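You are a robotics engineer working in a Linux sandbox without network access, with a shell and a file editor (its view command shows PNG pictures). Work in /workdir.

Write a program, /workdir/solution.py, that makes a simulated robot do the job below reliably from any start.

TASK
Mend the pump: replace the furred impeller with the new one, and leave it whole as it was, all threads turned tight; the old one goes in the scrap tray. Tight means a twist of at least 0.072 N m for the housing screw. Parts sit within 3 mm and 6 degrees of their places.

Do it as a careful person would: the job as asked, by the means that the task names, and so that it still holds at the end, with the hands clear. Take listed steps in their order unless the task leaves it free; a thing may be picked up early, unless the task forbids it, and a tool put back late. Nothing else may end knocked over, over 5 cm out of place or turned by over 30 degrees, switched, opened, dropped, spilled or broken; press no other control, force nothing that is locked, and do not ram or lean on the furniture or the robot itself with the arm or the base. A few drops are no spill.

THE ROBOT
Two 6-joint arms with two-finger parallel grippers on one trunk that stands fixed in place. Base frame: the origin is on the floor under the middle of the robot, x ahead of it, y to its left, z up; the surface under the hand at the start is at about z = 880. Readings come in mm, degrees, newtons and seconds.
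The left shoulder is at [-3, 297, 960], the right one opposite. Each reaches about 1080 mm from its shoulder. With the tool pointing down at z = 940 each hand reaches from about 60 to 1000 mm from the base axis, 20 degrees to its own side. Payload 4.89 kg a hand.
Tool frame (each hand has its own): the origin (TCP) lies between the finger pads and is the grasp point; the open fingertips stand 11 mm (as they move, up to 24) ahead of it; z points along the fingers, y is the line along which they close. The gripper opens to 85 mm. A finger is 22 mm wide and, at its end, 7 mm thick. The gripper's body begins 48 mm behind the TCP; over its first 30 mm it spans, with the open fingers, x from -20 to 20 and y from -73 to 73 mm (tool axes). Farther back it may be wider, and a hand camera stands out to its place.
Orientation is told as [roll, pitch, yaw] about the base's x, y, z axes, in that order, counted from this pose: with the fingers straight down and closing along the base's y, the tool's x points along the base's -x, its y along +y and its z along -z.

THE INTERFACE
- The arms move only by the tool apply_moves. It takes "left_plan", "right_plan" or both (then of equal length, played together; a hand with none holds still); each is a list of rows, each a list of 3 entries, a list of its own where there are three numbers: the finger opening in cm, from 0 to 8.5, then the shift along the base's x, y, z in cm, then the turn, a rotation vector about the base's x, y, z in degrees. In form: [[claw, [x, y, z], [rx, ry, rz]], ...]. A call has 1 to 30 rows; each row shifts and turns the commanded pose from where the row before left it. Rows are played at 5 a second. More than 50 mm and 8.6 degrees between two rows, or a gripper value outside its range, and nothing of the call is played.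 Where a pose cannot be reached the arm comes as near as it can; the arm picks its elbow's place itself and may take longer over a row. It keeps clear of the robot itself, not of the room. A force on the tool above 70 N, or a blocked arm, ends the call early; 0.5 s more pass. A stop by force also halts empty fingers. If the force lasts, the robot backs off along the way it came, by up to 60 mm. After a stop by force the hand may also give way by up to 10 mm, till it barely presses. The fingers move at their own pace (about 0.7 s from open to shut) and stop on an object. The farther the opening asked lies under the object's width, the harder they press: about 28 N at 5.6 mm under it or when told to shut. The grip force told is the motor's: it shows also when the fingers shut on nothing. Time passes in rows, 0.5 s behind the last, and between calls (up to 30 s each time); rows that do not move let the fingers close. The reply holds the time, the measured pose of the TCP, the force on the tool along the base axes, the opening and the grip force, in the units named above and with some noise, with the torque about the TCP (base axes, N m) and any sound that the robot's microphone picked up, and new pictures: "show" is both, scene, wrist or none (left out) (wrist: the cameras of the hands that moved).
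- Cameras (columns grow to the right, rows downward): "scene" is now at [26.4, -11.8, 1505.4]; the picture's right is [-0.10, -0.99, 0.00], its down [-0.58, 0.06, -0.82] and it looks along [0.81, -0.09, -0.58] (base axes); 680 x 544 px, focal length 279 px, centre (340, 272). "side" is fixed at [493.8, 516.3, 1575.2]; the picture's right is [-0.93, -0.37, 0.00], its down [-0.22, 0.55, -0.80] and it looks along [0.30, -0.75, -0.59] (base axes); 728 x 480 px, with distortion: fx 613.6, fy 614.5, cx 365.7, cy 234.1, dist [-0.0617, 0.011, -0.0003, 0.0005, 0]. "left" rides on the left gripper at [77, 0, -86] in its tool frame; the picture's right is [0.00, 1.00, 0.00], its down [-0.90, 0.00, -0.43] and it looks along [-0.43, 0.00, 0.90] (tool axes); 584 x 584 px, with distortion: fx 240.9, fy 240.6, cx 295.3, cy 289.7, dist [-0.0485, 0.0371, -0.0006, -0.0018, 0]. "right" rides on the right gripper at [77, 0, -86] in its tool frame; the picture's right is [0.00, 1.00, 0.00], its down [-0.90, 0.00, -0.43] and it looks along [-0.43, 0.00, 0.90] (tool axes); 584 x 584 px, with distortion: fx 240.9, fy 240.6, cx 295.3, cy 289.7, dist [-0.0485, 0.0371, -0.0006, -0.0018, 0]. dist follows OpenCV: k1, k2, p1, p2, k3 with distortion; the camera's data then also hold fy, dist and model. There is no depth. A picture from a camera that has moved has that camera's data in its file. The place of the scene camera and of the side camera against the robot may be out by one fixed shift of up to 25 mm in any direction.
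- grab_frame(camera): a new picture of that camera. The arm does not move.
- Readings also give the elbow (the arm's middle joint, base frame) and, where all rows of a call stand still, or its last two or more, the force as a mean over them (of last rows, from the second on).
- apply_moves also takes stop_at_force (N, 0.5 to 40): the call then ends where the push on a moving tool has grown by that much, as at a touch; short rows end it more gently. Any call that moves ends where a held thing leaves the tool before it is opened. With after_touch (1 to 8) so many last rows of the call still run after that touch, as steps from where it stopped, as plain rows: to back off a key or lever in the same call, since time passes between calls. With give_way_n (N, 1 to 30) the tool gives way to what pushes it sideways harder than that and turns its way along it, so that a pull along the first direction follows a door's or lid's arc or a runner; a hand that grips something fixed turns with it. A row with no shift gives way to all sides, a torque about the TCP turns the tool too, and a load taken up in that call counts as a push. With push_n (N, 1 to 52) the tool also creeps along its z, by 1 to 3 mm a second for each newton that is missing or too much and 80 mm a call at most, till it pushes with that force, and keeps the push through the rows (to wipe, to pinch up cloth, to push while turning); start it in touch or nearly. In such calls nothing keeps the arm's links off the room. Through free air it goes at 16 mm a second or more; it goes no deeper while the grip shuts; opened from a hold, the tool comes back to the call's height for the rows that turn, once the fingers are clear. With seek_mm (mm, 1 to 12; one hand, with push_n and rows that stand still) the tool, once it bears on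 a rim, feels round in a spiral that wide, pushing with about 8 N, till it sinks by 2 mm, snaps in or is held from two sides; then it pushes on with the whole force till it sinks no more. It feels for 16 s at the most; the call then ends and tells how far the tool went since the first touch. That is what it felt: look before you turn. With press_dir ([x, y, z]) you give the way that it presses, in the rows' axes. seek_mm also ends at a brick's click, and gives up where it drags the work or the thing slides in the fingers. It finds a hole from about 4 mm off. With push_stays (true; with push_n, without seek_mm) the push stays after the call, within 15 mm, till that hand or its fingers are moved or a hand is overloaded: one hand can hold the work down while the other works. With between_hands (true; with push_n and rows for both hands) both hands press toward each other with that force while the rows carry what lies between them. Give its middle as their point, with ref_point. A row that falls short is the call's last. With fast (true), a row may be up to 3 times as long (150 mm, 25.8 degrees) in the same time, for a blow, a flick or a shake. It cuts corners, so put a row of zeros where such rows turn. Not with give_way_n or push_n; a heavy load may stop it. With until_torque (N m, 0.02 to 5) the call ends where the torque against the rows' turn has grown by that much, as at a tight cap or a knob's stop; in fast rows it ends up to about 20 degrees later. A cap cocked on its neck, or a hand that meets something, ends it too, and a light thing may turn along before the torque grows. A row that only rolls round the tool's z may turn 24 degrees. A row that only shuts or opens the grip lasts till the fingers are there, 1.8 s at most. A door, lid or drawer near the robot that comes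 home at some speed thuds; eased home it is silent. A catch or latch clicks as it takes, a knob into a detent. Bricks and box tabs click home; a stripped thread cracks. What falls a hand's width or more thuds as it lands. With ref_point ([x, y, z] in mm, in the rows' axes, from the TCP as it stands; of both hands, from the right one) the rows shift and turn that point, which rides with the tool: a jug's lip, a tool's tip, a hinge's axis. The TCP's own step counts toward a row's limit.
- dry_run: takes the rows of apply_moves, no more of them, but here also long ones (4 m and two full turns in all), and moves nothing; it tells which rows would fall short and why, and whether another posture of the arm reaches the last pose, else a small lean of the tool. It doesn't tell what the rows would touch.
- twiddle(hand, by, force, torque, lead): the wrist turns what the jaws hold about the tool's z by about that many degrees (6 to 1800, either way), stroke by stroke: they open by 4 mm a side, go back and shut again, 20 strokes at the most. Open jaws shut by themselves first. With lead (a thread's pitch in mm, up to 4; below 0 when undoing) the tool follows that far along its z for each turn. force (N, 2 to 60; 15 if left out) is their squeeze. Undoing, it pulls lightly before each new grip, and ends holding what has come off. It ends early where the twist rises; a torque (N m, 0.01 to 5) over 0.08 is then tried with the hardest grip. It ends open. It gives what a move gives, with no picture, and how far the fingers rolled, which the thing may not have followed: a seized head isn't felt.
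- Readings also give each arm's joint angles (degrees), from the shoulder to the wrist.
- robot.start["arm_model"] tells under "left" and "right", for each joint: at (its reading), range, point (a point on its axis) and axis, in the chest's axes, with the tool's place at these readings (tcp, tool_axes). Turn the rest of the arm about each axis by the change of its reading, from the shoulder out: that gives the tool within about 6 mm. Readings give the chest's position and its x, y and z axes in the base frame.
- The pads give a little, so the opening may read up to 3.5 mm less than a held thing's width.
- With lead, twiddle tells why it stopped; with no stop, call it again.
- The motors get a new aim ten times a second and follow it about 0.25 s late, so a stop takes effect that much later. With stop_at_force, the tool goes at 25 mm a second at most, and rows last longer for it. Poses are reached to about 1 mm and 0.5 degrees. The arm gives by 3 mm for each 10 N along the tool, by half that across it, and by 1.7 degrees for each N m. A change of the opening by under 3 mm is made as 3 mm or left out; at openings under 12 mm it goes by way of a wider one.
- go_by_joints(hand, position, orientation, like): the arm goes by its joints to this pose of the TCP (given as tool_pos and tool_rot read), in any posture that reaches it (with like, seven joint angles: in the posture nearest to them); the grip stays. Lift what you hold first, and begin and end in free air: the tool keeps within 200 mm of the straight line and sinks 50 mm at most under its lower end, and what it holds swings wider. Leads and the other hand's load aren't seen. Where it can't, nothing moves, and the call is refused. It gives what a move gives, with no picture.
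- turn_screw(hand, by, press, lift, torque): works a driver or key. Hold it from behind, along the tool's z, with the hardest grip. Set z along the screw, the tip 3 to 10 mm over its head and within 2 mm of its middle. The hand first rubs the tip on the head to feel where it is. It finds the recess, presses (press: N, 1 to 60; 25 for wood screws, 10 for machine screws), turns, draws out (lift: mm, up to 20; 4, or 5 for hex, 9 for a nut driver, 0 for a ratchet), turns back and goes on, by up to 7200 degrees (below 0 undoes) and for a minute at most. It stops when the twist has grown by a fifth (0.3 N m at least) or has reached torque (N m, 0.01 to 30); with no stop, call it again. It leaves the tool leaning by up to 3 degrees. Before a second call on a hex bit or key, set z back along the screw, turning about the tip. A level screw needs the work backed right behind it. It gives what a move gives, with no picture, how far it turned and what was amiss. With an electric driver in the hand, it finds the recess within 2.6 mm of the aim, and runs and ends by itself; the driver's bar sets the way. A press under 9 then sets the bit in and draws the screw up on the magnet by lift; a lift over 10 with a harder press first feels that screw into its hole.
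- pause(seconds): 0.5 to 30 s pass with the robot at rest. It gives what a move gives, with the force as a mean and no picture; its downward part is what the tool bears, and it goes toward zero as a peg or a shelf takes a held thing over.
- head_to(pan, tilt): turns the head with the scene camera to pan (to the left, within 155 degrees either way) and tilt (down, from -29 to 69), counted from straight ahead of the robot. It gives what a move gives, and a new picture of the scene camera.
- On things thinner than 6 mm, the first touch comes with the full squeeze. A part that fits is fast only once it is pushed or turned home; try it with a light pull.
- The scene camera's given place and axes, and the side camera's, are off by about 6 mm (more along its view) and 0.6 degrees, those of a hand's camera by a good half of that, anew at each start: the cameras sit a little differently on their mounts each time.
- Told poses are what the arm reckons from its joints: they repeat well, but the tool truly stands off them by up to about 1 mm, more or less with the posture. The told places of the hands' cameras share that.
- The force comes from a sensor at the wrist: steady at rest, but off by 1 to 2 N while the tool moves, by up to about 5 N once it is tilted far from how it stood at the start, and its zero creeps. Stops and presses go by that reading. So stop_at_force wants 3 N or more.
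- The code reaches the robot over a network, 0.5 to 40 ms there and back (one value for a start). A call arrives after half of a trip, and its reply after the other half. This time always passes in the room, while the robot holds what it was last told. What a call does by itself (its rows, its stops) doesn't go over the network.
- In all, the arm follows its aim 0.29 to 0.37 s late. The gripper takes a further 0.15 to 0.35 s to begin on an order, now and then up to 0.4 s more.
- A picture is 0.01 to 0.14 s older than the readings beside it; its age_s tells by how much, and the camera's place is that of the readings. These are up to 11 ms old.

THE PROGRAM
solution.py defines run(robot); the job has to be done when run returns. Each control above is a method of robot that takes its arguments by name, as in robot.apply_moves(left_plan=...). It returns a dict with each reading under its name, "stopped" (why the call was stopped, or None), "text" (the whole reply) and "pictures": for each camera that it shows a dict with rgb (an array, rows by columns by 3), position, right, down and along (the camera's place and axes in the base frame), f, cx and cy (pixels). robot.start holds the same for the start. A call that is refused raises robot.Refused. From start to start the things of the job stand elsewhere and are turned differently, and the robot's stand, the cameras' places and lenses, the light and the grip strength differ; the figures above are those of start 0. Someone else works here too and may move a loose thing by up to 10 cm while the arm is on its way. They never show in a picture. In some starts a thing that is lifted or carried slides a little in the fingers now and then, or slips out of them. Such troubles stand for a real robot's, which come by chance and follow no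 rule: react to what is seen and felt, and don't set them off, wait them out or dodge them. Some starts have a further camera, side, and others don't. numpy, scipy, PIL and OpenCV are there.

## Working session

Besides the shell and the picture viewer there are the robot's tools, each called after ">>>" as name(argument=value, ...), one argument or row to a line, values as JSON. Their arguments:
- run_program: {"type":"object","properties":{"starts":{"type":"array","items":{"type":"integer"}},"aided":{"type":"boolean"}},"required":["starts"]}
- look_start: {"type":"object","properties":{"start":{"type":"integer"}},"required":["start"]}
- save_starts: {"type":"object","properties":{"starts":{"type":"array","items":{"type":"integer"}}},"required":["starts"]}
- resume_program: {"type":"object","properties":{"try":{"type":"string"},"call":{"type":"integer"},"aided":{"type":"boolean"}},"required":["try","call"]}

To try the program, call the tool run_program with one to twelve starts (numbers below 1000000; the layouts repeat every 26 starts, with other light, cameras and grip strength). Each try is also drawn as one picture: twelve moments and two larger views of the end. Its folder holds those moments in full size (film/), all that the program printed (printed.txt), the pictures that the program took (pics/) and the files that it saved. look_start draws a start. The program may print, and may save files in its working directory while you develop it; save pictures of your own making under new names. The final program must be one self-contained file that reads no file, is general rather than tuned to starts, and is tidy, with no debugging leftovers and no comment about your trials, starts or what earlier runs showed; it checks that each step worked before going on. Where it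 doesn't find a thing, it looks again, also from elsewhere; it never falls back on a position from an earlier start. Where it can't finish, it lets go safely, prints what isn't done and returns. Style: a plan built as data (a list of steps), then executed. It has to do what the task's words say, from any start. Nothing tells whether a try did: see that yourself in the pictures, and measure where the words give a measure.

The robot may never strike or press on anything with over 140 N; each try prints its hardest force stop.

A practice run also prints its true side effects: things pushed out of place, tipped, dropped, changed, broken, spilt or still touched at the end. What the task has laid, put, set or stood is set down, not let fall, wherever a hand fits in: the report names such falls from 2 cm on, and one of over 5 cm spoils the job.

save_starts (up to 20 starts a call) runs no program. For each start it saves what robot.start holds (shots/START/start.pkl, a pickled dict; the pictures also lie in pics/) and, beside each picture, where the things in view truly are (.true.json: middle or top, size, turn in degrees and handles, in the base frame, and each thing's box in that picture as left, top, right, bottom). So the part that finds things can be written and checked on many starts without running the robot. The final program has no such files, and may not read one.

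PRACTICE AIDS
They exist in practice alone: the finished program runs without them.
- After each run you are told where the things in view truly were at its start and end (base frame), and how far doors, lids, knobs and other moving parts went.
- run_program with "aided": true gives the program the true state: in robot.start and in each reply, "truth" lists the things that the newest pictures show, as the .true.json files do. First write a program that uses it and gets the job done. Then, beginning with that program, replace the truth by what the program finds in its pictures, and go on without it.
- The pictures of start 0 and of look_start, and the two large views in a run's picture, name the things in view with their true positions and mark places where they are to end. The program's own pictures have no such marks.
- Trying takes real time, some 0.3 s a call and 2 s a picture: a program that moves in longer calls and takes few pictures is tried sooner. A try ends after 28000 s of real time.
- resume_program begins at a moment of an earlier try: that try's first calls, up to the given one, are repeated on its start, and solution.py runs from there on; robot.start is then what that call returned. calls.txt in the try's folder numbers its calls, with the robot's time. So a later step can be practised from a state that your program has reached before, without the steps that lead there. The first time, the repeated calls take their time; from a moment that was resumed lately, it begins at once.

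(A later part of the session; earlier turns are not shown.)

```bash
cd /workdir && wc -l src/*.py && cat src/70_job.py
```

```text
  101 src/10_geom.py
  285 src/20_vision.py
  277 src/30_shapes.py
  308 src/40_motion.py
  212 src/50_bench.py
  381 src/60_screws.py
  306 src/70_job.py
   36 src/80_run.py
 1906 total
# ---------------------------------------------------------------------------
# The parts, and the job as a whole
# ---------------------------------------------------------------------------

ATTEMPTS = 5
OVER_PINS, ROUND_RING = 13.5, 3.5  # heights of the housing over its seat
SIDES = (1, -1)
HEAD_WIDTH, ROUND_HEAD, HEAD_IN_HAND = 9.0, 20.0, vec(-5.5, 0, 20.0)
STRAY_SEARCH = ((0, 120), (-130, 60), (-130, -60), (0, -120), (70, 60), (-100, 220), (-100, -220))  # round the pump


Step = namedtuple("Step", "name action remedy", defaults=[()])  # the remedy's steps are for a screw that is amiss


class Job(Screwing):
    def can_work(self, tool, part, obstacles, margin):
        """Whether the hand fits in at that pose, and the arm reaches it and can lift the part free."""
        return fits_in(tool, part.width, part.claw, obstacles, margin) \
            and self.main.arm.reaches(tool, tool.shifted(Z * (part.depth + 8)), spare=margin / 4)

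    def setting(self, part, held, goal, margins=MARGINS):
        """The goal, turned by the part's fold so that the hand can set it there as it holds it; or None."""
        obstacles, bearing = self.obstacles(part), self.main.arm.bearing(goal.p)
        goals = [goal.nudged(vec(0, 0, 0, 0, 0, angle)) for angle in np.arange(0, 360, part.fold)]
        offsets = [abs(self.main.yaw_of(each @ held.inverse()) - bearing) for each in goals]
        for margin, (offset, each) in product(margins, sorted(zip(offsets, goals), key=lambda pair: pair[0])):
            if offset < 130 and self.can_work(each @ held.inverse(), part, obstacles, margin):
                return each
        return None

    def choose_grip(self, part, goal):
        """The part's pose in the tool's frame for a grip that works both where it stands and at the goal."""
        obstacles, bearing = self.obstacles(part), self.main.arm.bearing(part.pose.p)
        options = sorted(product(range(0, 31, 5), range(-120, 121, 20)), key=lambda both: both[0] + abs(both[1]) / 8)
        for margin, (lean, yaw) in product(MARGINS, options):
            axes = swing(Z, part.pose.R[:, 2]) @ leaning(bearing + yaw, lean)
            tool = backed(Pose(part.pose(Z * (part.tips + 11 * math.sin(math.radians(lean)))), axes), FINGERTIPS)
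            held = tool.inverse() @ part.pose
            if self.can_work(tool, part, obstacles, margin) and self.setting(part, held, goal, [margin]):
                log('grip for', part.name, lean, yaw, margin)  #D
                return held
        raise Trouble(f"the hand cannot get at the {part.name}")

    def take(self, part, goal):
        """Grip a part and lift it free."""
        hand = self.main
        if hand.load is part:
            return
        far = self.locate(part, hand)
        held = self.choose_grip(part, goal)
        over = hand.arm.drawn_in((part.pose @ held.inverse()).shifted(part.pose.R[:, 2] * 40))
        self.confirm(part, [far, hand.look(*self.way_over(hand, over), claw=part.claw)])
        tr(self.readings, part.name)  #D
        down = -part.pose.R[:, 2] * (part.height - part.tips + 6)
        hand.settle((part.pose @ held.inverse()).shifted(-down), pace=15)
        goal_height = hand.aim.p[2] + down[2]
        if hand.feel(down, 6) and hand.pose.p[2] > goal_height + 4:
            raise Trouble(f"the fingers met something on their way to the {part.name}")
        hand.grip(part.width)
        hand.take_up(part, part.pose)
        start = hand.aim
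        if all(hand.feel(start.p + Z * (part.depth + 8) - hand.aim.p, force, 3.0) for force in (4.5, 6.0)):
            hand.move(start, pace=SLOW)
            hand.release(part.claw)
            screwed_on = part is self.housing and self.is_raised(part)
            raise (ScrewAmiss if screwed_on else Trouble)(f"the {part.name} does not come free")

    def is_raised(self, part):
        return part.pose.p[2] > self.board.p[2] + 10

    def hover(self, goal):
        """Carry the held part over its goal, and see how it now sits in the fingers; gives the picture."""
        hand, part = self.main, self.main.load
        goal = self.setting(part, hand.held, goal)
        if not goal:
            raise Trouble(f"the {part.name} cannot be set down as it is held")
        view = hand.look(*self.way_over(hand, (goal @ hand.held.inverse()).shifted(Z * (part.depth + 8))), pace=20)
        hand.follow_load(view)
        tr(self.readings, part.name); log('      reckoned', (hand.pose @ hand.held).p)  #D
        return view

    def put(self, goal, seat=False):
        """Lower the hovering part till it stands, and let go. On a seat it is felt in if need be."""
        hand, part = self.main, self.main.load
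        goal = goal.nudged(vec(0, 0, 0, 0, 0, part.fold * round(((hand.pose @ hand.held).yaw - goal.yaw) / part.fold)))

        def left_to_go():
            return (hand.pose @ hand.held).p[2] - goal.p[2]

        down = goal @ hand.held.inverse()
        hand.settle(down.shifted(Z * (part.depth + 5)), pace=SLOW)
        on_pins = seat and part is self.housing
        if on_pins:
            if hand.feel(Z * (down.p[2] + OVER_PINS - hand.aim.p[2]), 4, 2.5):
                raise Trouble("the housing does not go over the strainer")
            hand.ease_down(down, OVER_PINS, ROUND_RING, 0.25)
        met = hand.feel(-Z * (left_to_go() + 7), 4, 2.5)
        st(hand, 'put'); log('      left', (hand.pose @ hand.held).p - goal.p)  #D
        for _ in range(2):
            if seat and not on_pins and left_to_go() > 2.5:
                hand.play([STILL] * 2, push_n=9, seek_mm=4, press_dir=[0, 0, -1])
                hand.aim = hand.pose
                hand.move(Pose((hand.pose @ hand.held).p, goal.R) @ hand.held.inverse(), pace=SLOW)
                st(hand, 'seek'); extra(self.readings); log('      left', (hand.pose @ hand.held).p - goal.p)  #D
        if not met or seat and left_to_go() > 8:
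            raise Trouble(f"the {part.name} does not go down to its place")
        part.pose = hand.pose @ hand.held if seat else goal
        hand.release(part.claw)
        hand.move(hand.aim.shifted(Z * (part.height - part.tips + 10)), pace=SLOW)

    def set_aside(self, part):
        self.stow_driver()
        if self.main.load is part or self.is_raised(part):
            place = self.free_place(part)
            self.take(part, place)
            self.hover(place)
            self.put(place)
        self.locate(part, self.main)
        if self.is_raised(part):
            raise Trouble(f"the {part.name} does not stand on the table")

    def tray_floor(self):
        return self.tray.pose.shifted(Z * TRAY_FLOOR)

    def scrap_old(self):
        self.stow_driver()
        self.locate(self.tray, self.main)
        self.take(self.old, self.tray_floor())
        pose, share = self.tray.fit([self.hover(self.tray_floor())], self.tray.pose, LEVEL)
        if share < 0.7 * SEEN or norm(pose.p - self.tray.pose.p) > 8:
            raise Trouble("the scrap tray is no longer where it was seen")
        self.put(self.tray_floor())
        self.check_scrap()

    def check_scrap(self):
        view = self.locate(self.old, self.main)
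        self.tray.pose, share = self.tray.fit([view], self.tray.pose, LEVEL)
        if share < 0.7 * SEEN:
            self.locate(self.tray, self.main)
        x, y, z = np.abs(self.tray.pose.inverse()(self.old.pose.p))
        if x > TRAY_HALF[0] - 20 or y > TRAY_HALF[1] - 20 or z > 12:
            raise Trouble("the furred impeller does not lie in the scrap tray")

    def inspect(self, plate):
        """Pictures from over the pump's two screws. Where the motor's face shows, its pose is taken from them."""
        hand = self.main
        square = self.pump.yaw - hand.arm.bearing(self.pump.p)
        views = [self.look_at(hand, self.pump(Z * 20), 160, square - 75 * side) for side in SIDES]
        if plate:
            pump, share = fit_pose(views, plate, self.pump, vec(3, 3, 0, 0, 0, 2))
            log('plate', pump.p, pump.yaw, share); tr(self.readings, 'motor')  #D
            if share < 0.7 * SEEN:
                raise Trouble("the motor's face is not to be made out")
            self.pump = pump
        return views

    def mount(self, part):
        """Set a part on the motor and check that it sits."""
        self.stow_driver()
        if part is self.new and self.main.load is not part and norm(part.pose.p - self.pump.p) > 40:
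            self.inspect(bare_plate_shape)
        self.take(part, self.pump)
        self.hover(self.pump)
        self.put(self.pump, seat=True)
        views = self.inspect(None if part is self.housing else plate_shape)
        pose, share = part.fit(views, part.pose, vec(3, 3, 3, 3, 3, 3))
        off = self.pump.inverse() @ pose
        log('SEAT', part.name, off.p, off.yaw, off.tilt, share); tr(self.readings, part.name)  #D
        if share < 0.8 * SEEN or norm(off.p[:2]) > 2.5 or off.p[2] > 2.8 or off.tilt > 3 or abs(wrap(off.yaw, part.fold)) > 5:
            raise Trouble(f"the {part.name} does not sit right")
        part.pose = pose
        if part is self.housing:
            self.pump = upright((*pose.p[:2], self.pump.p[2]), pose.yaw)

    def has_room(self, hand, tool):
        """Whether the hand can come down to that pose, near the stray screw."""
        obstacles = self.obstacles(self.stray)
        return all(fits_in(backed(tool, rise), HEAD_WIDTH, ROUND_HEAD, obstacles, 2.0) for rise in (0, 30, 60)) \
            and abs(hand.yaw_of(tool) - hand.arm.bearing(tool.p)) < 172 and hand.arm.reaches(tool, backed(tool, 30))

    def strays(self, view, place, span):
        """Poses of what may be screws on the board or the table, the likeliest first."""
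        found = []
        for floor in (0, -BOARD_THICK):
            for pose, share in self.stray.sightings(view, vec(*place[:2], self.board.p[2] + floor), span):
                on_board = np.all(np.abs(self.board.inverse()(pose.p) - BOARD_MIDDLE)[:2] < BOARD_HALF)
                log('      speck', floor, pose.p, heading(pose.R[:, 2]), share)  #D
                if share > SEEN and on_board == (floor == 0):
                    found.append((pose, share))
        return [pose for pose, _ in sorted(found, key=lambda each: -each[1])]

    def close_in(self, hand, screw):
        """Look at what may be a screw from right over it; gives its pose, or None."""
        self.stray.pose = screw
        for height, yaw in product((35, 80, 160), sorted(range(-135, 136, 45), key=abs)):
            axes = leaning(hand.arm.bearing(screw.p) + yaw, 0)
            tool = Pose(screw(self.stray.tip / 2) + height * Z - axes @ (CAMERA.p * FLAT), axes)
            if self.has_room(hand, tool):
                view = hand.look(*self.way_over(hand, tool), claw=ROUND_HEAD)
                return next(iter(self.strays(view, screw.p, 30)), None)
        return None

    def find_screw(self, hand):
        """Search round the pump for a lying screw; gives the pose that grips its head with the pads' edges, or None."""
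        for x, y in STRAY_SEARCH:
            place = self.board(vec(x, y * hand.side, 0))
            guesses = self.strays(self.look_at(hand, place, 240, 0), place, 140)[:3]
            for screw in filter(None, (self.close_in(hand, guess) for guess in guesses)):
                self.stray.pose, axes = screw, leaning(heading(-screw.R[:, 2]), 0)
                tool = Pose(screw.p - axes @ HEAD_IN_HAND, axes)
                log('      room', self.has_room(hand, tool))  #D
                if self.has_room(hand, tool):
                    return tool
        return None

    def insert_screw(self, hand):
        """Stand the held screw in its hole, with the fingers reaching in from the side."""
        axes = leaning(self.pump.yaw + 90 * hand.side, -self.stray.pose.tilt)
        seat = Pose(self.pump(SCREWS[0] * hand.side) - axes @ hand.held(self.stray.tip), axes)
        view = hand.look(*self.way_over(hand, seat.shifted(self.pump.R @ vec(0, 15 * hand.side, 20))), pace=20)
        pump, share = fit_pose([view], housing_shape, self.pump, vec(2, 2, 2, 0, 0, 0))
        log('      pump', pump.p - self.pump.p, share); tr(self.readings, 'housing screw'); log('      mid', (hand.pose @ hand.held)(-6 * Z))  #D
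        seat = seat.shifted((pump.p - self.pump.p) * FLAT * (share > SEEN))
        hand.ease_down(seat, FLANGE_THICK + 4, FLANGE_THICK - 2.2, 0.8)
        hand.feel(-Z * (hand.pose.p[2] - seat.p[2] + 1.5), 3, 1.0)
        st(hand, 'inserted'); log('      left', hand.pose.p - seat.p)  #D
        hand.release(ROUND_HEAD)
        hand.move(backed(hand.aim, 30), pace=SLOW)

    def fetch_screw(self, side):
        """Put a screw that has jumped out back into the housing, by the hand on its side."""
        hand = self.left if side > 0 else self.right
        self.return_driver()
        self.park(self.other(hand))
        tool = self.find_screw(hand)
        if tool:
            hand.move(*self.way_over(hand, backed(tool, 30)))
            hand.settle(backed(tool, 10), pace=SLOW)
            hand.feel(tool.p - hand.aim.p, 4, 2.0)
            hand.grip(HEAD_WIDTH)
            hand.take_up(self.stray, self.stray.pose)
            try:
                hand.move(backed(hand.aim, 30), pace=SLOW)
                self.insert_screw(hand)
            finally:
                if hand.load:
                    hand.move(*self.way_over(hand, backed(tool, 1)), pace=15)
                    hand.release(ROUND_HEAD)
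        self.park(hand)

    def clear_hands(self):
        self.park(self.left)
        self.park(self.right)

    def recover(self):
        """Bring both hands into free air, with what they safely hold."""
        self.grip_in_doubt = True
        for hand in (self.left, self.right):
            hand.aim = hand.pose
            if isinstance(hand.load, Part):
                rise = min(hand.load.depth + 8, self.clear_height(hand) - hand.aim.p[2])
                hand.move(hand.arm.drawn_in(hand.aim.shifted(Z * max(rise, 0))), pace=5)
            elif not hand.load and hand.claw < OPEN:
                if hand.opening > 3:
                    hand.release(min(OPEN, max(hand.claw, hand.opening + 20)))
                hand.move(hand.arm.drawn_in(backed(hand.aim, 75)), pace=SLOW)
                hand.release(OPEN)

    def set_down(self):
        """Stand the held part on the table, to be gripped anew or to be left there."""
        if isinstance(self.main.load, Part):
            hand, part = self.main, self.main.load
            place = self.free_place(part)
            place = self.setting(part, hand.held, place) or place
            hand.move(*self.way_over(hand, (place @ hand.held.inverse()).shifted(Z * (part.depth + 8))), pace=20)
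            self.put(place)

    def give_up(self):
        """Let go of everything safely."""
        attempt(self.robot, self.set_down)
        if self.holder and not self.other(self.holder).load:
            attempt(self.robot, self.return_driver)
        attempt(self.robot, self.clear_hands)

    def plan(self):
        undoing = (Step("undo the first screw", lambda: self.undo(self.helper.side)),
                   Step("undo the second screw", lambda: self.undo(self.main.side)))
        return [
            Step("find the pump", self.find_board),
            Step("calibrate the helper's camera", lambda: self.calibrate(self.helper)),
            Step("calibrate the main hand's camera", lambda: self.calibrate(self.main)),
            Step("note the places", self.note_places),
            *undoing,
            Step("take off the housing", lambda: self.set_aside(self.housing), undoing),
            Step("take off the strainer", lambda: self.set_aside(self.strainer)),
            Step("put the furred impeller in the scrap tray", self.scrap_old),
            Step("fit the new impeller", lambda: self.mount(self.new)),
            Step("fit the strainer", lambda: self.mount(self.strainer)),
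            Step("fit the housing", lambda: self.mount(self.housing), undoing),
            Step("tighten the first screw", lambda: self.tighten(self.helper.side),
                 [Step("fetch the first screw", lambda: self.fetch_screw(self.helper.side))]),
            Step("tighten the second screw", lambda: self.tighten(self.main.side),
                 [Step("fetch the second screw", lambda: self.fetch_screw(self.main.side))]),
            Step("put the screwdriver back", self.return_driver),
            Step("clear the hands", self.clear_hands),
        ]
```

```bash
cd /workdir && cat src/60_screws.py
```

```text
# ---------------------------------------------------------------------------
# The screwdriver and the screws
# ---------------------------------------------------------------------------

# Where along the driver it is gripped. From behind, the handle's end rests on the gripper's palm.
ON_COLLAR, ON_GRIP, FROM_BEHIND = 86.0, 42.0, 49.3
WIDTHS = {ON_COLLAR: 27.0, ON_GRIP: 31.5, FROM_BEHIND: 29.0}
ROUND_HANDLE = 46.0  # the opening that passes round the handle
LEFT_ROLL = -60.0  # of the left hand's grip against the right one's, when the driver passes between them
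OVER_SCREW, FREE_SCREW, TIGHT_SCREW = 21.0, 12.0, 6.8  # heights of the tip over the motor's face
ROUND_BOWL = ((0, 72, 0), (50, 62, 8), (74, 20, 12))  # the tip's way from one side to the back: x, y, lean
STROKE, PRESS, LIFT = 280.0, 3.3, 6.3
THREAD_STROKES, MOST_STROKES = 9, 24  # a stroke takes a screw three quarters round
TIGHT, SLACK = 0.14, 0.03  # N m


def driver_grip(driver, along, like, depth=6.0):
    """The tool's pose on the driver, near the axes like: from behind, or across it with the camera toward the tip."""
    if along == FROM_BEHIND:
        return Pose(driver(Z * along), swing(like[:, 2], driver.R[:, 2]) @ like)
    return backed(Pose(driver(Z * along), swing(like[:, 0], driver.R[:, 2]) @ like), depth)


def across(direction, like):
    """Tool axes with x along the direction, and z as near to like as that leaves it."""
    y = unit(np.cross(like, direction))
    return np.array([direction, y, np.cross(direction, y)]).T


class Screwing(Bench):
    def __init__(self, robot):
        super().__init__(robot)
        self.along = None  # where the driver is gripped now
        self.grip_in_doubt = False
        self.driver_home, self.driver_is_home = None, True
        self.screw = self.recess = None  # the screw in work, and the height of the recess in its head
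        self.strokes_to_go = dict.fromkeys((1, -1), THREAD_STROKES)  # till the screw on each side is out

    @property
    def holder(self):
        return next((hand for hand in (self.left, self.right) if hand.load is self.driver), None)

    def nearer_hand(self, point):
        return self.right if point[1] < 60 else self.left

    def grip_for_pick(self, hand):
        """Where along it and at what pose the hand can grip the loose driver; None if it cannot."""
        driver, along = self.driver.pose, ON_GRIP if hand is self.main else ON_COLLAR
        obstacles, axis = self.obstacles(self.driver), driver.R[:, 2]
        best = across(axis, -Z if axis[2] > -0.7 else turn(Z * hand.arm.bearing(driver.p)) @ X)
        for margin, roll in product(MARGINS, sorted(range(-60, 61, 15), key=abs)):
            tool = driver_grip(driver, along, turn(axis * roll) @ best, 12.5)
            if tool.R[2, 2] < 0.15 and fits_in(tool, WIDTHS[along], ROUND_HANDLE, obstacles, margin) \
                    and hand.arm.reaches(tool, tool.shifted(Z * 20), backed(tool, 30)):
                return along, tool
        return None

    def pick_driver(self):
        hand = self.nearer_hand(self.driver.pose(self.driver.middle))
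        self.park(self.other(hand))
        far = self.locate(self.driver, hand)
        if not self.grip_for_pick(hand):
            self.park(hand)
            hand = self.other(hand)
        if not self.grip_for_pick(hand):
            raise Trouble("no hand can get at the screwdriver")
        along, tool = self.grip_for_pick(hand)
        near = hand.look(*self.way_over(hand, hand.arm.drawn_in(backed(tool, 80))), claw=ROUND_HANDLE)
        self.confirm(self.driver, [far, near])
        tr(self.readings, 'screwdriver')  #D
        self.driver_home = self.driver_home or self.driver.pose
        tool = driver_grip(self.driver.pose, along, tool.R, 12.5)
        hand.settle(backed(tool, 40))
        if hand.feel(tool.p - hand.aim.p, 8) and norm(hand.pose.p - tool.p) > 6:
            raise Trouble("the fingers met something on their way to the screwdriver")
        hand.grip(WIDTHS[along])
        hand.take_up(self.driver, self.driver.pose)
        self.along, self.driver_is_home = along, False
        hand.move(hand.aim.shifted(Z * 20), pace=SLOW)
        rise = self.pump.p[2] + INLET_TOP + 40 - min(hand.aim(hand.held(end))[2] for end in (0 * TIP, TIP))
        hand.move(hand.arm.drawn_in(hand.aim.shifted(Z * rise)), pace=CARRY)

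    def carry_driver(self, goal):
        """Take the held driver to a pose of the hand, over the pump if that is in the way."""
        hand = self.holder
        poses, over = (hand.aim, goal), []
        sides = [(pose.p - self.pump.p)[1] for pose in poses]
        if max(sides) > -55 and min(sides) < 55:
            for pose in poses:
                rise = self.pump.p[2] + INLET_TOP + 40 - min(pose(hand.held(end))[2] for end in (0 * TIP, TIP))
                over += [hand.arm.drawn_in(pose.shifted(Z * rise))] if rise > 2 else []
        hand.move(*over, goal, pace=CARRY)

    def measure_driver(self):
        """See how the driver sits in the hand: held across, with both hands' cameras."""
        hand = self.holder
        if self.along == FROM_BEHIND:
            return hand.follow_load(hand.look())
        views = [hand.look(), self.other(hand).look()]
        best, most = None, 0.6 * SEEN
        for slip in sorted(product(range(-16, 17, 8), [0], range(-25, 26, 5)), key=norm):
            pose, share = fit_pose(views, driver_shape, hand.pose @ slid(hand.held, *slip), vec(4, 4, 4, 3, 3, 0),
                                   self.driver.reaches)
            if share > most + 0.05:
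                best, most = pose, share
            if most > SEEN - norm(slip) / 150:
                break
        if not best:
            raise Trouble("the screwdriver is not to be made out in the hand")
        before = hand.held  #D
        hand.held = hand.pose.inverse() @ best
        log('held', hand.name, hand.held.p, hand.held(TIP), 'moved', hand.held(TIP) - before(TIP), most)  #D

    def show_driver(self, along):
        """Hold the driver out to the other hand, low over the board; gives that hand's pose to grip it there."""
        giver, taker, side = self.holder, self.other(self.holder), self.helper.side
        if FROM_BEHIND in (along, self.along):
            axes = {self.helper: pointing(unit(vec(0, -side, -1)), -90 * side),
                    self.main: pointing(unit(vec(0, side, -1)), 0)}
            place = self.pump.p + vec(-20, 135 * side, 78)
        else:
            axes = {hand: turn(X * -60 * hand.side) @ DOWN for hand in (giver, taker)}
            place = self.pump.p + vec(-20, 135 * side, 130)
        if self.along == FROM_BEHIND:
            self.round_bowl(side)
        giving = Pose(place - axes[giver] @ giver.held(Z * ON_COLLAR), axes[giver])
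        if angle_between(giver.aim.R[:, 2], giving.R[:, 2]) > 10 or norm(giver.aim.p - giving.p) > 30:
            self.park(taker)
        self.carry_driver(giving)
        waiting = backed(driver_grip(giving @ giver.held, along, axes[taker]), 105 if along == FROM_BEHIND else 75)
        if along == FROM_BEHIND:
            waiting = waiting.turned(turn(waiting.R[:, 1] * -30), place)
        taker.move(backed(waiting, 75), waiting, claw=54, rest=1)
        self.measure_driver()
        return driver_grip(giver.pose @ giver.held, along, axes[taker])

    def grip_flats(self, hand, closing):
        """Set the palm on the handle's end and grip its two flats; where the opening is too wide, try other rolls.
        Unrolled, the fingers would close along the heading closing in the driver's frame."""
        giver = self.holder
        if not hand.feel(hand.aim.R[:, 2] * 11, 3.5, 2.0):
            raise Trouble("the palm has not met the screwdriver")
        start, driver = hand.aim, giver.pose @ giver.held
        for miss in (0, 30, -30, 60, -60, 90):
            if miss:
                hand.release(54)
                roll = wrap(90 + miss - closing, 180) - wrap(90 - closing, 180)
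                hand.move(start.turned(turn(driver.R[:, 2] * roll), driver.p), rest=1)
            if abs(hand.shut() - WIDTHS[FROM_BEHIND]) < 2.2:
                giver.held = giver.held.nudged(vec(0, 0, 0, 0, 0, miss))
                return
        raise Trouble(f"the {hand.name} hand has not got hold")

    def hand_over(self, along, roll=0.0):
        """The other hand takes the driver. A hand behind it rolls, so that it grips the handle's two flats
        and so that the driver comes back to the board the same way up."""
        giver, taker = self.holder, self.other(self.holder)
        goal = self.show_driver(along)
        driver = giver.pose @ giver.held
        closing = heading(driver.R.T @ goal.R[:, 1])
        if along == FROM_BEHIND:
            goal = backed(goal.turned(turn(driver.R[:, 2] * wrap(90 - closing, 180)), driver.p), 5)
        elif self.along == FROM_BEHIND:
            giver.move(giver.aim.turned(turn(driver.R[:, 2] * wrap(closing - roll, 180)), driver.p), rest=1)
        log('closing', closing)  #D
        taker.settle(backed(goal, 60))
        if taker.feel(goal.p - taker.aim.p, 8, SLOW):
            raise Trouble("the hand met something on its way to the screwdriver")
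        if along == FROM_BEHIND:
            self.grip_flats(taker, closing)
        else:
            taker.grip(WIDTHS[along])
        driver, retreat = giver.pose @ giver.held, 105 if self.along == FROM_BEHIND else 75
        giver.release(54)
        taker.take_up(self.driver, driver)
        log('taken', taker.held.p, taker.held(TIP))  #D
        if along == FROM_BEHIND:
            taker.held.p[2] = -FROM_BEHIND
        self.along, self.grip_in_doubt = along, False
        giver.move(backed(giver.aim, retreat), pace=15)
        giver.move(backed(giver.aim, 70))

    def ready_driver(self):
        """Get the driver into the main hand, from behind."""
        if not self.holder:
            self.pick_driver()
        if self.holder is self.main and (self.along != FROM_BEHIND or self.grip_in_doubt):
            self.hand_over(ON_COLLAR)
        if self.holder is self.helper:
            self.hand_over(FROM_BEHIND)
        self.park(self.helper)

    def return_driver(self):
        if self.driver_is_home:
            return
        if not self.holder:
            self.pick_driver()
        if self.along == FROM_BEHIND:
            self.hand_over(ON_COLLAR, LEFT_ROLL if self.helper is self.left else 0.0)
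        if self.holder is self.left:
            self.hand_over(ON_GRIP if self.along == ON_COLLAR else ON_COLLAR)
        hand, home = self.right, self.driver_home
        self.park(self.left)
        roll = heading(home.R.T @ -Z) - heading(hand.held.R[2])
        down = home.nudged(vec(0, 0, 0, 0, 0, roll)) @ hand.held.inverse()
        log('roll', roll)  #D
        self.carry_driver(hand.arm.drawn_in(down.shifted(vec(0, -20, 90))))
        hand.move(down.shifted(Z * 20), pace=15)
        if not hand.feel(-Z * 32, 4, 2.5):
            raise Trouble("the screwdriver has not met the board")
        self.driver.pose = home
        hand.release(ROUND_HANDLE)
        hand.move(backed(hand.aim, 45), pace=SLOW)
        self.locate(self.driver, hand)
        self.driver_is_home = all(norm((self.driver.pose(end) - home(end))[:2]) < 25 for end in (0 * TIP, TIP))
        if not self.driver_is_home:
            raise Trouble("the screwdriver has not stayed in its place")

    def make_free(self, hand):
        """Put the driver away and clear the other hand out of this one's way."""
        self.return_driver()
        self.park(self.other(hand))

    def driver_at(self, point, least_lean=0.0):
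        """The main hand's pose that has the tip at a point of the pump's frame, as upright as the arm reaches."""
        hand, tip = self.main, self.pump(point)
        for lean in np.arange(least_lean, least_lean + 14, 0.25):
            axes = pointing(leaning(hand.arm.bearing(tip), lean)[:, 2], 0)
            pose = Pose(tip - axes @ hand.held(TIP), axes)
            if hand.arm.reaches(pose):
                return pose
        raise Trouble("the screw is out of reach")

    def round_bowl(self, side):
        """Bring the driver to that side of the pump, going round the back, away from the table's edge."""
        if self.tip()[1] * side < 0:
            way = [(x, -y * side, lean) for x, y, lean in ROUND_BOWL]
            way += [(x, y * side, lean) for x, y, lean in ROUND_BOWL[::-1]]
            self.main.move(*(self.driver_at(vec(x, y, OVER_SCREW + 10), lean) for x, y, lean in way), pace=20)

    def tip(self):
        """The driver's tip in the pump's frame."""
        return self.pump.inverse()(self.main.pose(self.main.held(TIP)))

    def at_tip(self, steps, **options):
        return self.main.about(self.main.held(TIP), steps, **options)

    def tip_to(self, height):
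        """Rows that take the aim for the tip to that height."""
        rise = self.pump.p[2] + height - self.main.aim(self.main.held(TIP))[2]
        return [(Z * rise / 2, np.zeros(3))] * 2 + [STILL]

    def rolls(self, angle, most=23.5):
        """Rows that roll the driver. Round a tip that is off the tool's axis they must be shorter."""
        most = min(most, math.degrees(1.4 / max(1.0, norm(self.main.held(TIP)[:2]))))
        count = math.ceil(abs(angle) / max(most, 8.0))
        return [(np.zeros(3), self.main.aim.R[:, 2] * angle / max(1, count))] * count

    def centre_tip(self, rows):
        """Play the rows, see how the driver sits and where the pump has shifted, and centre the tip over the screw."""
        hand = self.main
        self.at_tip(rows + [STILL] * 2, show="wrist")
        view = hand.view()
        hand.follow_load(view)
        pump, share = fit_pose([view], housing_shape, self.pump, vec(1, 1, 0, 0, 0, 0.5))
        log('      pump', pump.p - self.pump.p, pump.yaw, share, 'tip', self.main.held(TIP))  #D
        if share > SEEN:
            self.housing.pose = self.pump = pump
        if abs(hand.held(Z * (FROM_BEHIND + PADS))[0]) > 6.5:
            raise Slid("the screwdriver has slid too far in the grip")
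        for _ in range(3):
            miss = self.pump.R @ (self.screw - self.tip()) * FLAT
            if norm(miss) < 0.6:
                break
            self.at_tip([(miss, np.zeros(3))] + [STILL] * 2)

    def press_tip(self):
        """Press the tip into the screw, feeling for it first if its height is not known."""
        if not self.recess:
            if not self.main.feel(-Z * (self.tip()[2] - 3), 3.5, pace=2.0) or self.tip()[2] < FLANGE_THICK + 1:
                raise ScrewAmiss("the screwdriver's tip has not met the screw")
            log('contact', self.tip())  #D
            self.recess = self.tip()[2] - 1.2
        self.at_tip(self.tip_to(self.recess - PRESS))

    def straighten(self):
        """Turn a driver that has slid askew back between the pads, by moving the hand while the screw holds the tip."""
        hand = self.main
        self.press_tip()
        off = hand.held(TIP)[0]
        slack = hand.aim.R[:, 0] * math.copysign(2.0, off)
        hand.play([((hand.aim.R[:, 0] * off + slack) / 3, np.zeros(3))] * 3 + [STILL, (-slack, np.zeros(3))])
        st(hand, 'straightened')  #D
        hand.held = slid(hand.held, 0, 0, -math.degrees(off / (hand.held(TIP)[2] - PADS)))

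    def wind_back(self, way):
        """Lift the tip, roll back to where a stroke begins, and stand the driver straight over the screw."""
        hand = self.main
        lift = self.tip_to(self.recess + LIFT) if self.recess else self.tip_to(OVER_SCREW)
        self.centre_tip(lift + self.rolls(hand.side * hand.wrist - way * STROKE / 2))
        for _ in range(3):
            if abs(hand.held(TIP)[0]) < 3.5:
                return
            self.straighten()
            self.centre_tip(self.tip_to(self.recess + LIFT))
        raise Trouble("the screwdriver does not sit straight in the hand")

    def stroke(self, rows, **options):
        """Press the tip into the screw and roll; tells whether a torque has ended the stroke.
        The recess's height is forgotten if the tip is not in it."""
        hand = self.main
        zero = hand.force[2]
        self.press_tip()
        stopped = self.at_tip(rows, **options)
        log('  stroke', self.readings['t'], self.tip() - self.screw, hand.force, hand.twist, hand.opening)  #D
        off = self.tip() - self.screw
        seated = norm(off[:2]) < 3 and off[2] > FLANGE_THICK and (stopped or hand.force[2] - zero > 2.5)
        self.recess = self.tip()[2] if seated else None
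        return bool(stopped)

    @contextmanager
    def at_screw(self, side):
        """Bring the driver over the screw on that side, and lift it off afterwards."""
        hand = self.main
        self.ready_driver()
        self.screw, self.recess = SCREWS[0] * side, None
        self.round_bowl(side)
        beside = vec(0, ROUND_BOWL[0][1] * side, OVER_SCREW + 10)
        try:
            hand.move(self.driver_at(beside), self.driver_at(self.screw + Z * OVER_SCREW), pace=20)
            self.centre_tip([])
            yield
        finally:
            if hand.load:
                clear = [(self.pump.R @ vec(-5, 6 * side, 0), np.zeros(3))] * 2
                self.at_tip(self.tip_to(OVER_SCREW) + clear + self.rolls(hand.yaw_of(hand.aim)) + [STILL])
                hand.aim = hand.pose
                hand.move(self.driver_at(beside), pace=20)
            tr(self.robot.grab_frame(camera='scene'), 'housing screw')  #D

    def undo(self, side):
        """Turn a screw out of its thread; it stays standing in its hole."""
        with self.at_screw(side):
            for _ in range(MOST_STROKES):
                self.wind_back(-1)
                if not self.stroke(self.rolls(-STROKE), until_torque=0.3) and self.recess:
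                    self.strokes_to_go[side] -= 1
                    if self.strokes_to_go[side] <= 0 and self.recess > FREE_SCREW - 1.5:
                        return
            raise Trouble("the screw does not come up")

    def is_tight(self, zero):
        """Turn on in small steps and feel whether the screw resists enough.
        Then take the twist off again, or the tip would bind in the screw and lift the pump."""
        hand = self.main
        self.press_tip()
        for _ in range(10):
            self.at_tip(self.rolls(4) + [STILL] * 3)
            log('   twist', self.main.twist - zero, self.tip(), self.main.force, self.main.opening)  #D
            tight = hand.twist - zero > TIGHT
            if tight:
                break
        for _ in range(12):
            if hand.twist - zero < SLACK:
                break
            self.at_tip(self.rolls(-3) + [STILL] * 3)
            log('   twist back', self.main.twist - zero, self.tip(), self.main.force, self.main.opening)  #D
        return tight

    def tighten(self, side):
        with self.at_screw(side):
            for _ in range(MOST_STROKES):
                self.wind_back(1)
                zero = self.main.twist
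                far = self.recess and self.recess > TIGHT_SCREW + 1.5
                stopped = self.stroke(self.rolls(STROKE, 23.5 if far else 10), until_torque=0.07)
                if stopped and self.recess and self.is_tight(zero):
                    if self.tip()[2] > TIGHT_SCREW + 2:
                        raise Trouble("the screw jams before it is home")
                    return
            raise Trouble("the screw does not come tight")
```

```bash
cd /workdir && cat src/50_bench.py src/80_run.py
```

```text
# ---------------------------------------------------------------------------
# The bench: where things are, and ways between them
# ---------------------------------------------------------------------------

SIDES = (1, -1)  # left and right
HEADROOM = 14.0
MARGINS = (8.0, 4.0, 0.0)  # round the hand: the widest that can be had is kept
FENCE = 150.0  # the hands keep before this line behind the pump, unless a thing has fallen there
# Looks for a thing: how far round its last place to search, from how far, at what yaw, and how far aside.
SEARCHES = ((110, 230, 45, 0), (110, 230, -45, 0), (260, 400, 0, 0), (110, 230, 0, 0), (260, 400, 50, 0),
            (260, 400, -50, 0), (260, 400, 0, 250), (260, 400, 0, -250))


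def fits_in(tool, width, claw, obstacles, margin):
    """Whether a hand at that pose keeps clear of the obstacles as it shuts from claw to width."""
    points = tool.inverse()(obstacles)
    near_camera = np.linalg.norm(points - CAMERA.p, axis=-1) < 26 + margin
    return not (in_gripper(points, claw, margin) | in_gripper(points, width, margin) | near_camera).any()


def rough_mount(views):
    """How a hand's camera is shifted on its mount, from where it sees the open fingers."""
    best = (0.0, np.zeros(6))
    for shift in product(range(-8, 9, 4), range(-8, 9, 4), (-5, 5)):
        start = vec(*shift, 0, 0, 0)
        x, shares = fit([(view, fingers_shape, lambda x: CAMERA.nudged(start + x).inverse()) for view in views],
                        vec(5, 5, 5, 0, 0, 0), (12, 9, 7, 5, 3, 2))
        best = max(best, (np.mean(shares), start + x), key=lambda found: found[0])
    return best[1]


class Bench:
    """The main hand does the work; the helper passes the screwdriver and holds it meanwhile."""

    def __init__(self, robot):
        self.robot = robot
        self.readings = dict(robot.start)
        self.left, self.right = (Hand(robot, name, self.readings) for name in ("left", "right"))
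        self.main, self.helper = self.right, self.left
        self.board = self.pump = None
        self.overview = []  # pictures of the whole board
        self.headroom = HEADROOM
        self.housing = Housing()
        self.strainer = SmallPart("strainer", strainer_shape, STRAINER, 45, 27)
        self.old = Impeller("furred impeller", ANY, (0.0, 0.495))
        self.new = Impeller("new impeller", LIGHT, (0.485, 0.72))
        self.tray = Tray()
        self.driver = Driver()
        self.screws = {side: Screw() for side in SIDES}

    def other(self, hand):
        return self.left if hand is self.right else self.right

    def hand_on(self, side):
        return self.left if side > 0 else self.right

    def standing(self):
        things = (self.housing, self.strainer, self.old, self.new, self.tray, self.driver)
        return [thing for thing in things if thing.pose and thing not in (self.left.load, self.right.load)]

    def obstacles(self, but):
        """Points on the motor, on the things that stand about, and on the fence."""
        motor = [rectangle(*FLANGE_HALF, z, gap=6.0)[:, :3] for z in (0, -15, -30, -45)] + [np.array(PINS)]
        behind = max(FENCE, self.board.inverse()(but.hull())[:, 0].max() + 40)
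        fence = [line((behind + z / 4, -300, z), (behind + z / 4, 300, z), X, gap=15.0)[:, :3] for z in range(0, 200, 20)]
        points = [self.pump(np.vstack(motor)), self.board(np.vstack(fence))]
        points += [thing.hull() for thing in self.standing()
                   if thing is not but and (not isinstance(but, Part) or norm((thing.pose.p - self.pump.p)[:2]) > 10)]
        return np.vstack(points)

    def clear_height(self, hand):
        """The height of the TCP at which the hand passes over everything, even with a part hanging by its top."""
        tops = [thing.hull()[:, 2].max() for thing in self.standing()]
        top = max(tops + [self.board.p[2] + PLATE_TOP + SHAFT_TOP])
        return top + self.headroom + FINGERTIPS + (hand.load.height if isinstance(hand.load, Part) else 0)

    def way_over(self, hand, goal):
        """Poses that lead the hand up, across and down to a goal."""
        height = self.clear_height(hand)
        return [hand.arm.drawn_in(pose.shifted(Z * (height - pose.p[2])))
                for pose in (hand.aim, goal) if pose.p[2] < height - 1] + [goal]

    def park(self, hand):
        place = Pose((610, 370 * hand.side, 1170), DOWN)
        if norm(hand.aim.p - place.p) > 3:
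            hand.move(*self.way_over(hand, place) if self.board else [place], pace=CARRY if hand.load else SWIFT)

    def look_at(self, hand, target, distance, yaw):
        """A picture from above; yaw counts from the direction in which the arm reaches out."""
        lean = 30 if target[2] > self.pump.p[2] + INLET_TOP else 0
        pose = sighting(target, distance, leaning(hand.arm.bearing(target) + yaw, lean))
        pose.p[2] = max(pose.p[2], self.clear_height(hand))
        return hand.look(*self.way_over(hand, hand.arm.drawn_in(pose)), claw=None if hand.load else OPEN)

    def find_board(self):
        """Find the board roughly with the head's camera, and choose the main hand."""
        self.park(self.left)
        self.park(self.right)
        for pan, tilt in ((0, 40), (30, 40), (-30, 40), (0, 55), (0, 28)):
            view = View(self.robot.head_to(pan=pan, tilt=tilt)["pictures"]["scene"])
            ahead = view.pose.R[:, 2]
            middle = view.pose.p + ahead * (TABLE_TOP + BOARD_THICK - view.pose.p[2]) / ahead[2]
            guess = scan(view, board_shape, Pose(middle), yaws(4, 44), 400, 10.0)[0]
            board, share = fit_pose([view], board_shape, guess, vec(20, 20, 20, 1, 1, 5))
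            log('board', board.p, board.yaw, share)  #D
            if share > 0.6:
                self.board = upright((*board.p[:2], middle[2]), board.yaw)
                self.housing.pose = self.pump = self.board.shifted(Z * PLATE_TOP)
                self.main, self.helper = (self.right, self.left) if board.p[1] < 5 else (self.left, self.right)
                return
        raise Trouble("the pump's board is not in sight")

    def calibrate(self, hand):
        """Find how the hand's camera sits, from its own fingers, the board and the housing."""
        self.park(self.other(hand))
        hand.mount = np.zeros(6)
        views = [self.look_at(hand, self.board(Z * 60), 340, 0)]
        guess = scan(views[0], board_shape, self.board, yaws(1.5, 7), 80, 4.0)[0]
        views += [self.look_at(hand, guess(Z * 60), 260, yaw * hand.side) for yaw in (-60, 60)]
        rough, terms = rough_mount(views), []
        guess = guess.shifted(views[0].told.R @ rough[:3])
        for view in views:
            def board_seen(x, view=view):
                return view.told.nudged(rough + x[:6]).inverse() @ guess.nudged(x[6:12])
            terms += [(view, board_shape, board_seen),
                      (view, housing_shape, lambda x, seen=board_seen: seen(x) @ Pose(Z * PLATE_TOP).nudged(x[12:])),
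                      (view, fingers_shape, lambda x: CAMERA.nudged(rough + x[:6]).inverse())]
        x, shares = fit(terms, [4, 4, 4, 0.4, 0.4, 0.4, 10, 10, 10, 0.1, 0.1, 5, 2, 2, 0, 0, 0, 2],
                        (16, 12, 9, 7, 5, 4, 3, 2, 1.5, 1.5))
        log('calib', hand.name, guess.p - self.board.p, rough, x, np.array(shares))  #D
        board = guess.nudged(x[6:12])
        self.board = upright(board.p, board.yaw)
        if np.reshape(shares, (3, 3)).mean(axis=0).min() < SEEN:
            raise Trouble(f"the {hand.name} camera does not see the pump on its board")
        hand.mount = rough + x[:6]
        self.housing.pose = self.pump = self.board @ Pose(Z * PLATE_TOP).nudged(x[12:])
        self.overview = views
        for view in views:
            view.pose = view.told.nudged(hand.mount)

    def note_places(self):
        """Find the loose things in the pictures of the whole board; a closer look follows before each is used."""
        self.strainer.pose = self.old.pose = self.pump
        for thing, side in ((self.new, -1), (self.driver, -1), (self.tray, 1)):
            place = self.board(vec(-10, 150 * side, 0))
            pose, share = max((thing.detect(view, place, 130) for view in self.overview), key=lambda found: found[1])
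            thing.pose = pose if share >= SEEN else Pose(place, thing.lying)
            log('noted', thing.name, pose.p - self.board.p, pose.yaw, share)  #D

    def locate(self, thing, hand):
        """Find a thing, first where it was and then farther afield; gives a picture with it near the middle."""
        for span, distance, yaw, aside in SEARCHES:
            for _ in range(2):
                place, target = thing.pose.p, thing.pose(thing.middle)
                if span > 200:
                    place = target = self.board(vec(-50, target[1] - self.board.p[1] + aside, -BOARD_THICK / 2))
                view = self.look_at(hand, target, distance, yaw * -hand.side)
                pose, share = thing.fit([view], thing.pose, thing.spread)
                if share < 0.65:
                    pose, share = thing.detect(view, place, span)
                if share < SEEN and isinstance(thing, Part):
                    pose, share = thing.detect(view, self.pump.p, 50)
                if share < SEEN:
                    break
                thing.pose = pose
                if distance < 300 and norm(pose(thing.middle) - target) < 30:
                    return view
                span, distance = SEARCHES[0][:2]
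        raise Trouble(f"the {thing.name} is not to be found")

    def confirm(self, thing, views):
        """Fix a thing's pose from pictures taken from different sides."""
        spread = np.where(thing.spread > 0, 6.0, 0)
        pose, share = thing.fit(views, thing.pose, spread)
        if share < 0.8 * SEEN:
            pose, _ = fit_pose(views, thing.boldest, thing.pose, 3 * spread, (24, 18, 14, 10, 8, 6, 4, 3))
            pose, share = thing.fit(views, pose, spread)
        if share < 0.8 * SEEN:
            raise Trouble(f"the {thing.name} is no longer where it was seen")
        floors = self.board.p[2] + vec(-BOARD_THICK, 0, PLATE_TOP)
        floor = floors[np.argmin(np.abs(floors - pose.p[2]))]
        if pose.tilt < 3 and abs(floor - pose.p[2]) < 2:
            pose, _ = thing.fit(views, upright((*pose.p[:2], floor), pose.yaw), LEVEL)
        thing.pose = pose

    def free_place(self, thing, hand, aside):
        """A bare spot on the table before the board, about that far to the left of the pump."""
        front, half = BOARD_MIDDLE[0] - BOARD_HALF[0], np.array(thing.footprint) + 5
        wanted = vec(front - half[0] - 10, aside, -BOARD_THICK)
        grid = np.stack(np.broadcast_arrays(np.arange(front - 200, front, 2.0)[:, None],
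                                            np.arange(-270, 270, 2.0)[None, :], -BOARD_THICK), -1)
        target = self.board(wanted)
        for yaw in (0, 30, -30):
            view = self.look_at(hand, target, 380, self.board.yaw - hand.arm.bearing(target) + yaw)
            pixels = view.pixels(self.board(grid))
            picture = np.log(np.maximum(view.colours(pixels), 0) + 20)
            rough = cv2.morphologyEx(picture, cv2.MORPH_GRADIENT, np.ones((3, 3))).max(axis=2) > 0.16
            off = picture - np.median(picture[-40:].reshape(-1, 3), axis=0)
            bare = ~rough & (np.abs(off.mean(axis=2)) < 0.6) & (np.ptp(off, axis=2) < 0.2) & view.inside(pixels)
            for screw in self.screws.values():
                if screw.pose:
                    bare &= np.linalg.norm(self.board(grid) - screw.pose(screw.middle), axis=-1) > 18
            room = cv2.erode(bare.astype(np.uint8), np.ones(np.ceil(half).astype(int)), borderValue=0) > 0
            cv2.imwrite(f'free{_n[0]}.png', np.vstack([view.colours(pixels)[..., ::-1], np.dstack([bare * 255, room * 255, rough * 255])]))  #D
            spots = grid[room]
            if len(spots):
                spot = spots[np.argmin(np.linalg.norm(spots - wanted, axis=1))]
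                log('place', thing.name, spot)  #D
                return upright(self.board(spot), self.pump.yaw)
        raise Trouble(f"there is no free place for the {thing.name}")


def attempt(robot, action):
    """Run an action; gives what went wrong, or None."""
    try:
        action()
    except (Trouble, robot.Refused) as trouble:
        return trouble
    return None


def execute(robot, job):
    plan, failures = job.plan(), Counter()
    while plan:
        step = plan[0]
        log('STEP', step.name, 't', job.readings['t']); dump(job, f'step_{int(job.readings["t"])}')  #D
        trouble = attempt(robot, step.action)
        if not trouble:
            plan, job.headroom = plan[1:], HEADROOM
            continue
        print(f"Trying to {step.name}: {trouble}.")
        log('TROUBLE', trouble, 't', job.readings['t']); tr(robot.grab_frame(camera='scene'), '')  #D
        failures[step.name] += 1
        job.headroom += 60 * isinstance(trouble, Bumped)
        attempt(robot, job.recover)
        if failures[step.name] >= ATTEMPTS:
            job.give_up()
            print("Not done: " + "; ".join(step.name for step in plan) + ".")
            return
        if failures[step.name] >= 2 or isinstance(trouble, Slid):
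            attempt(robot, job.set_down)
        if isinstance(trouble, ScrewAmiss):
            plan = [*step.remedy, *plan]
    print("Done: the pump has its new impeller and both screws are tight.")


def run(robot):
    execute(robot, Job(robot))
```

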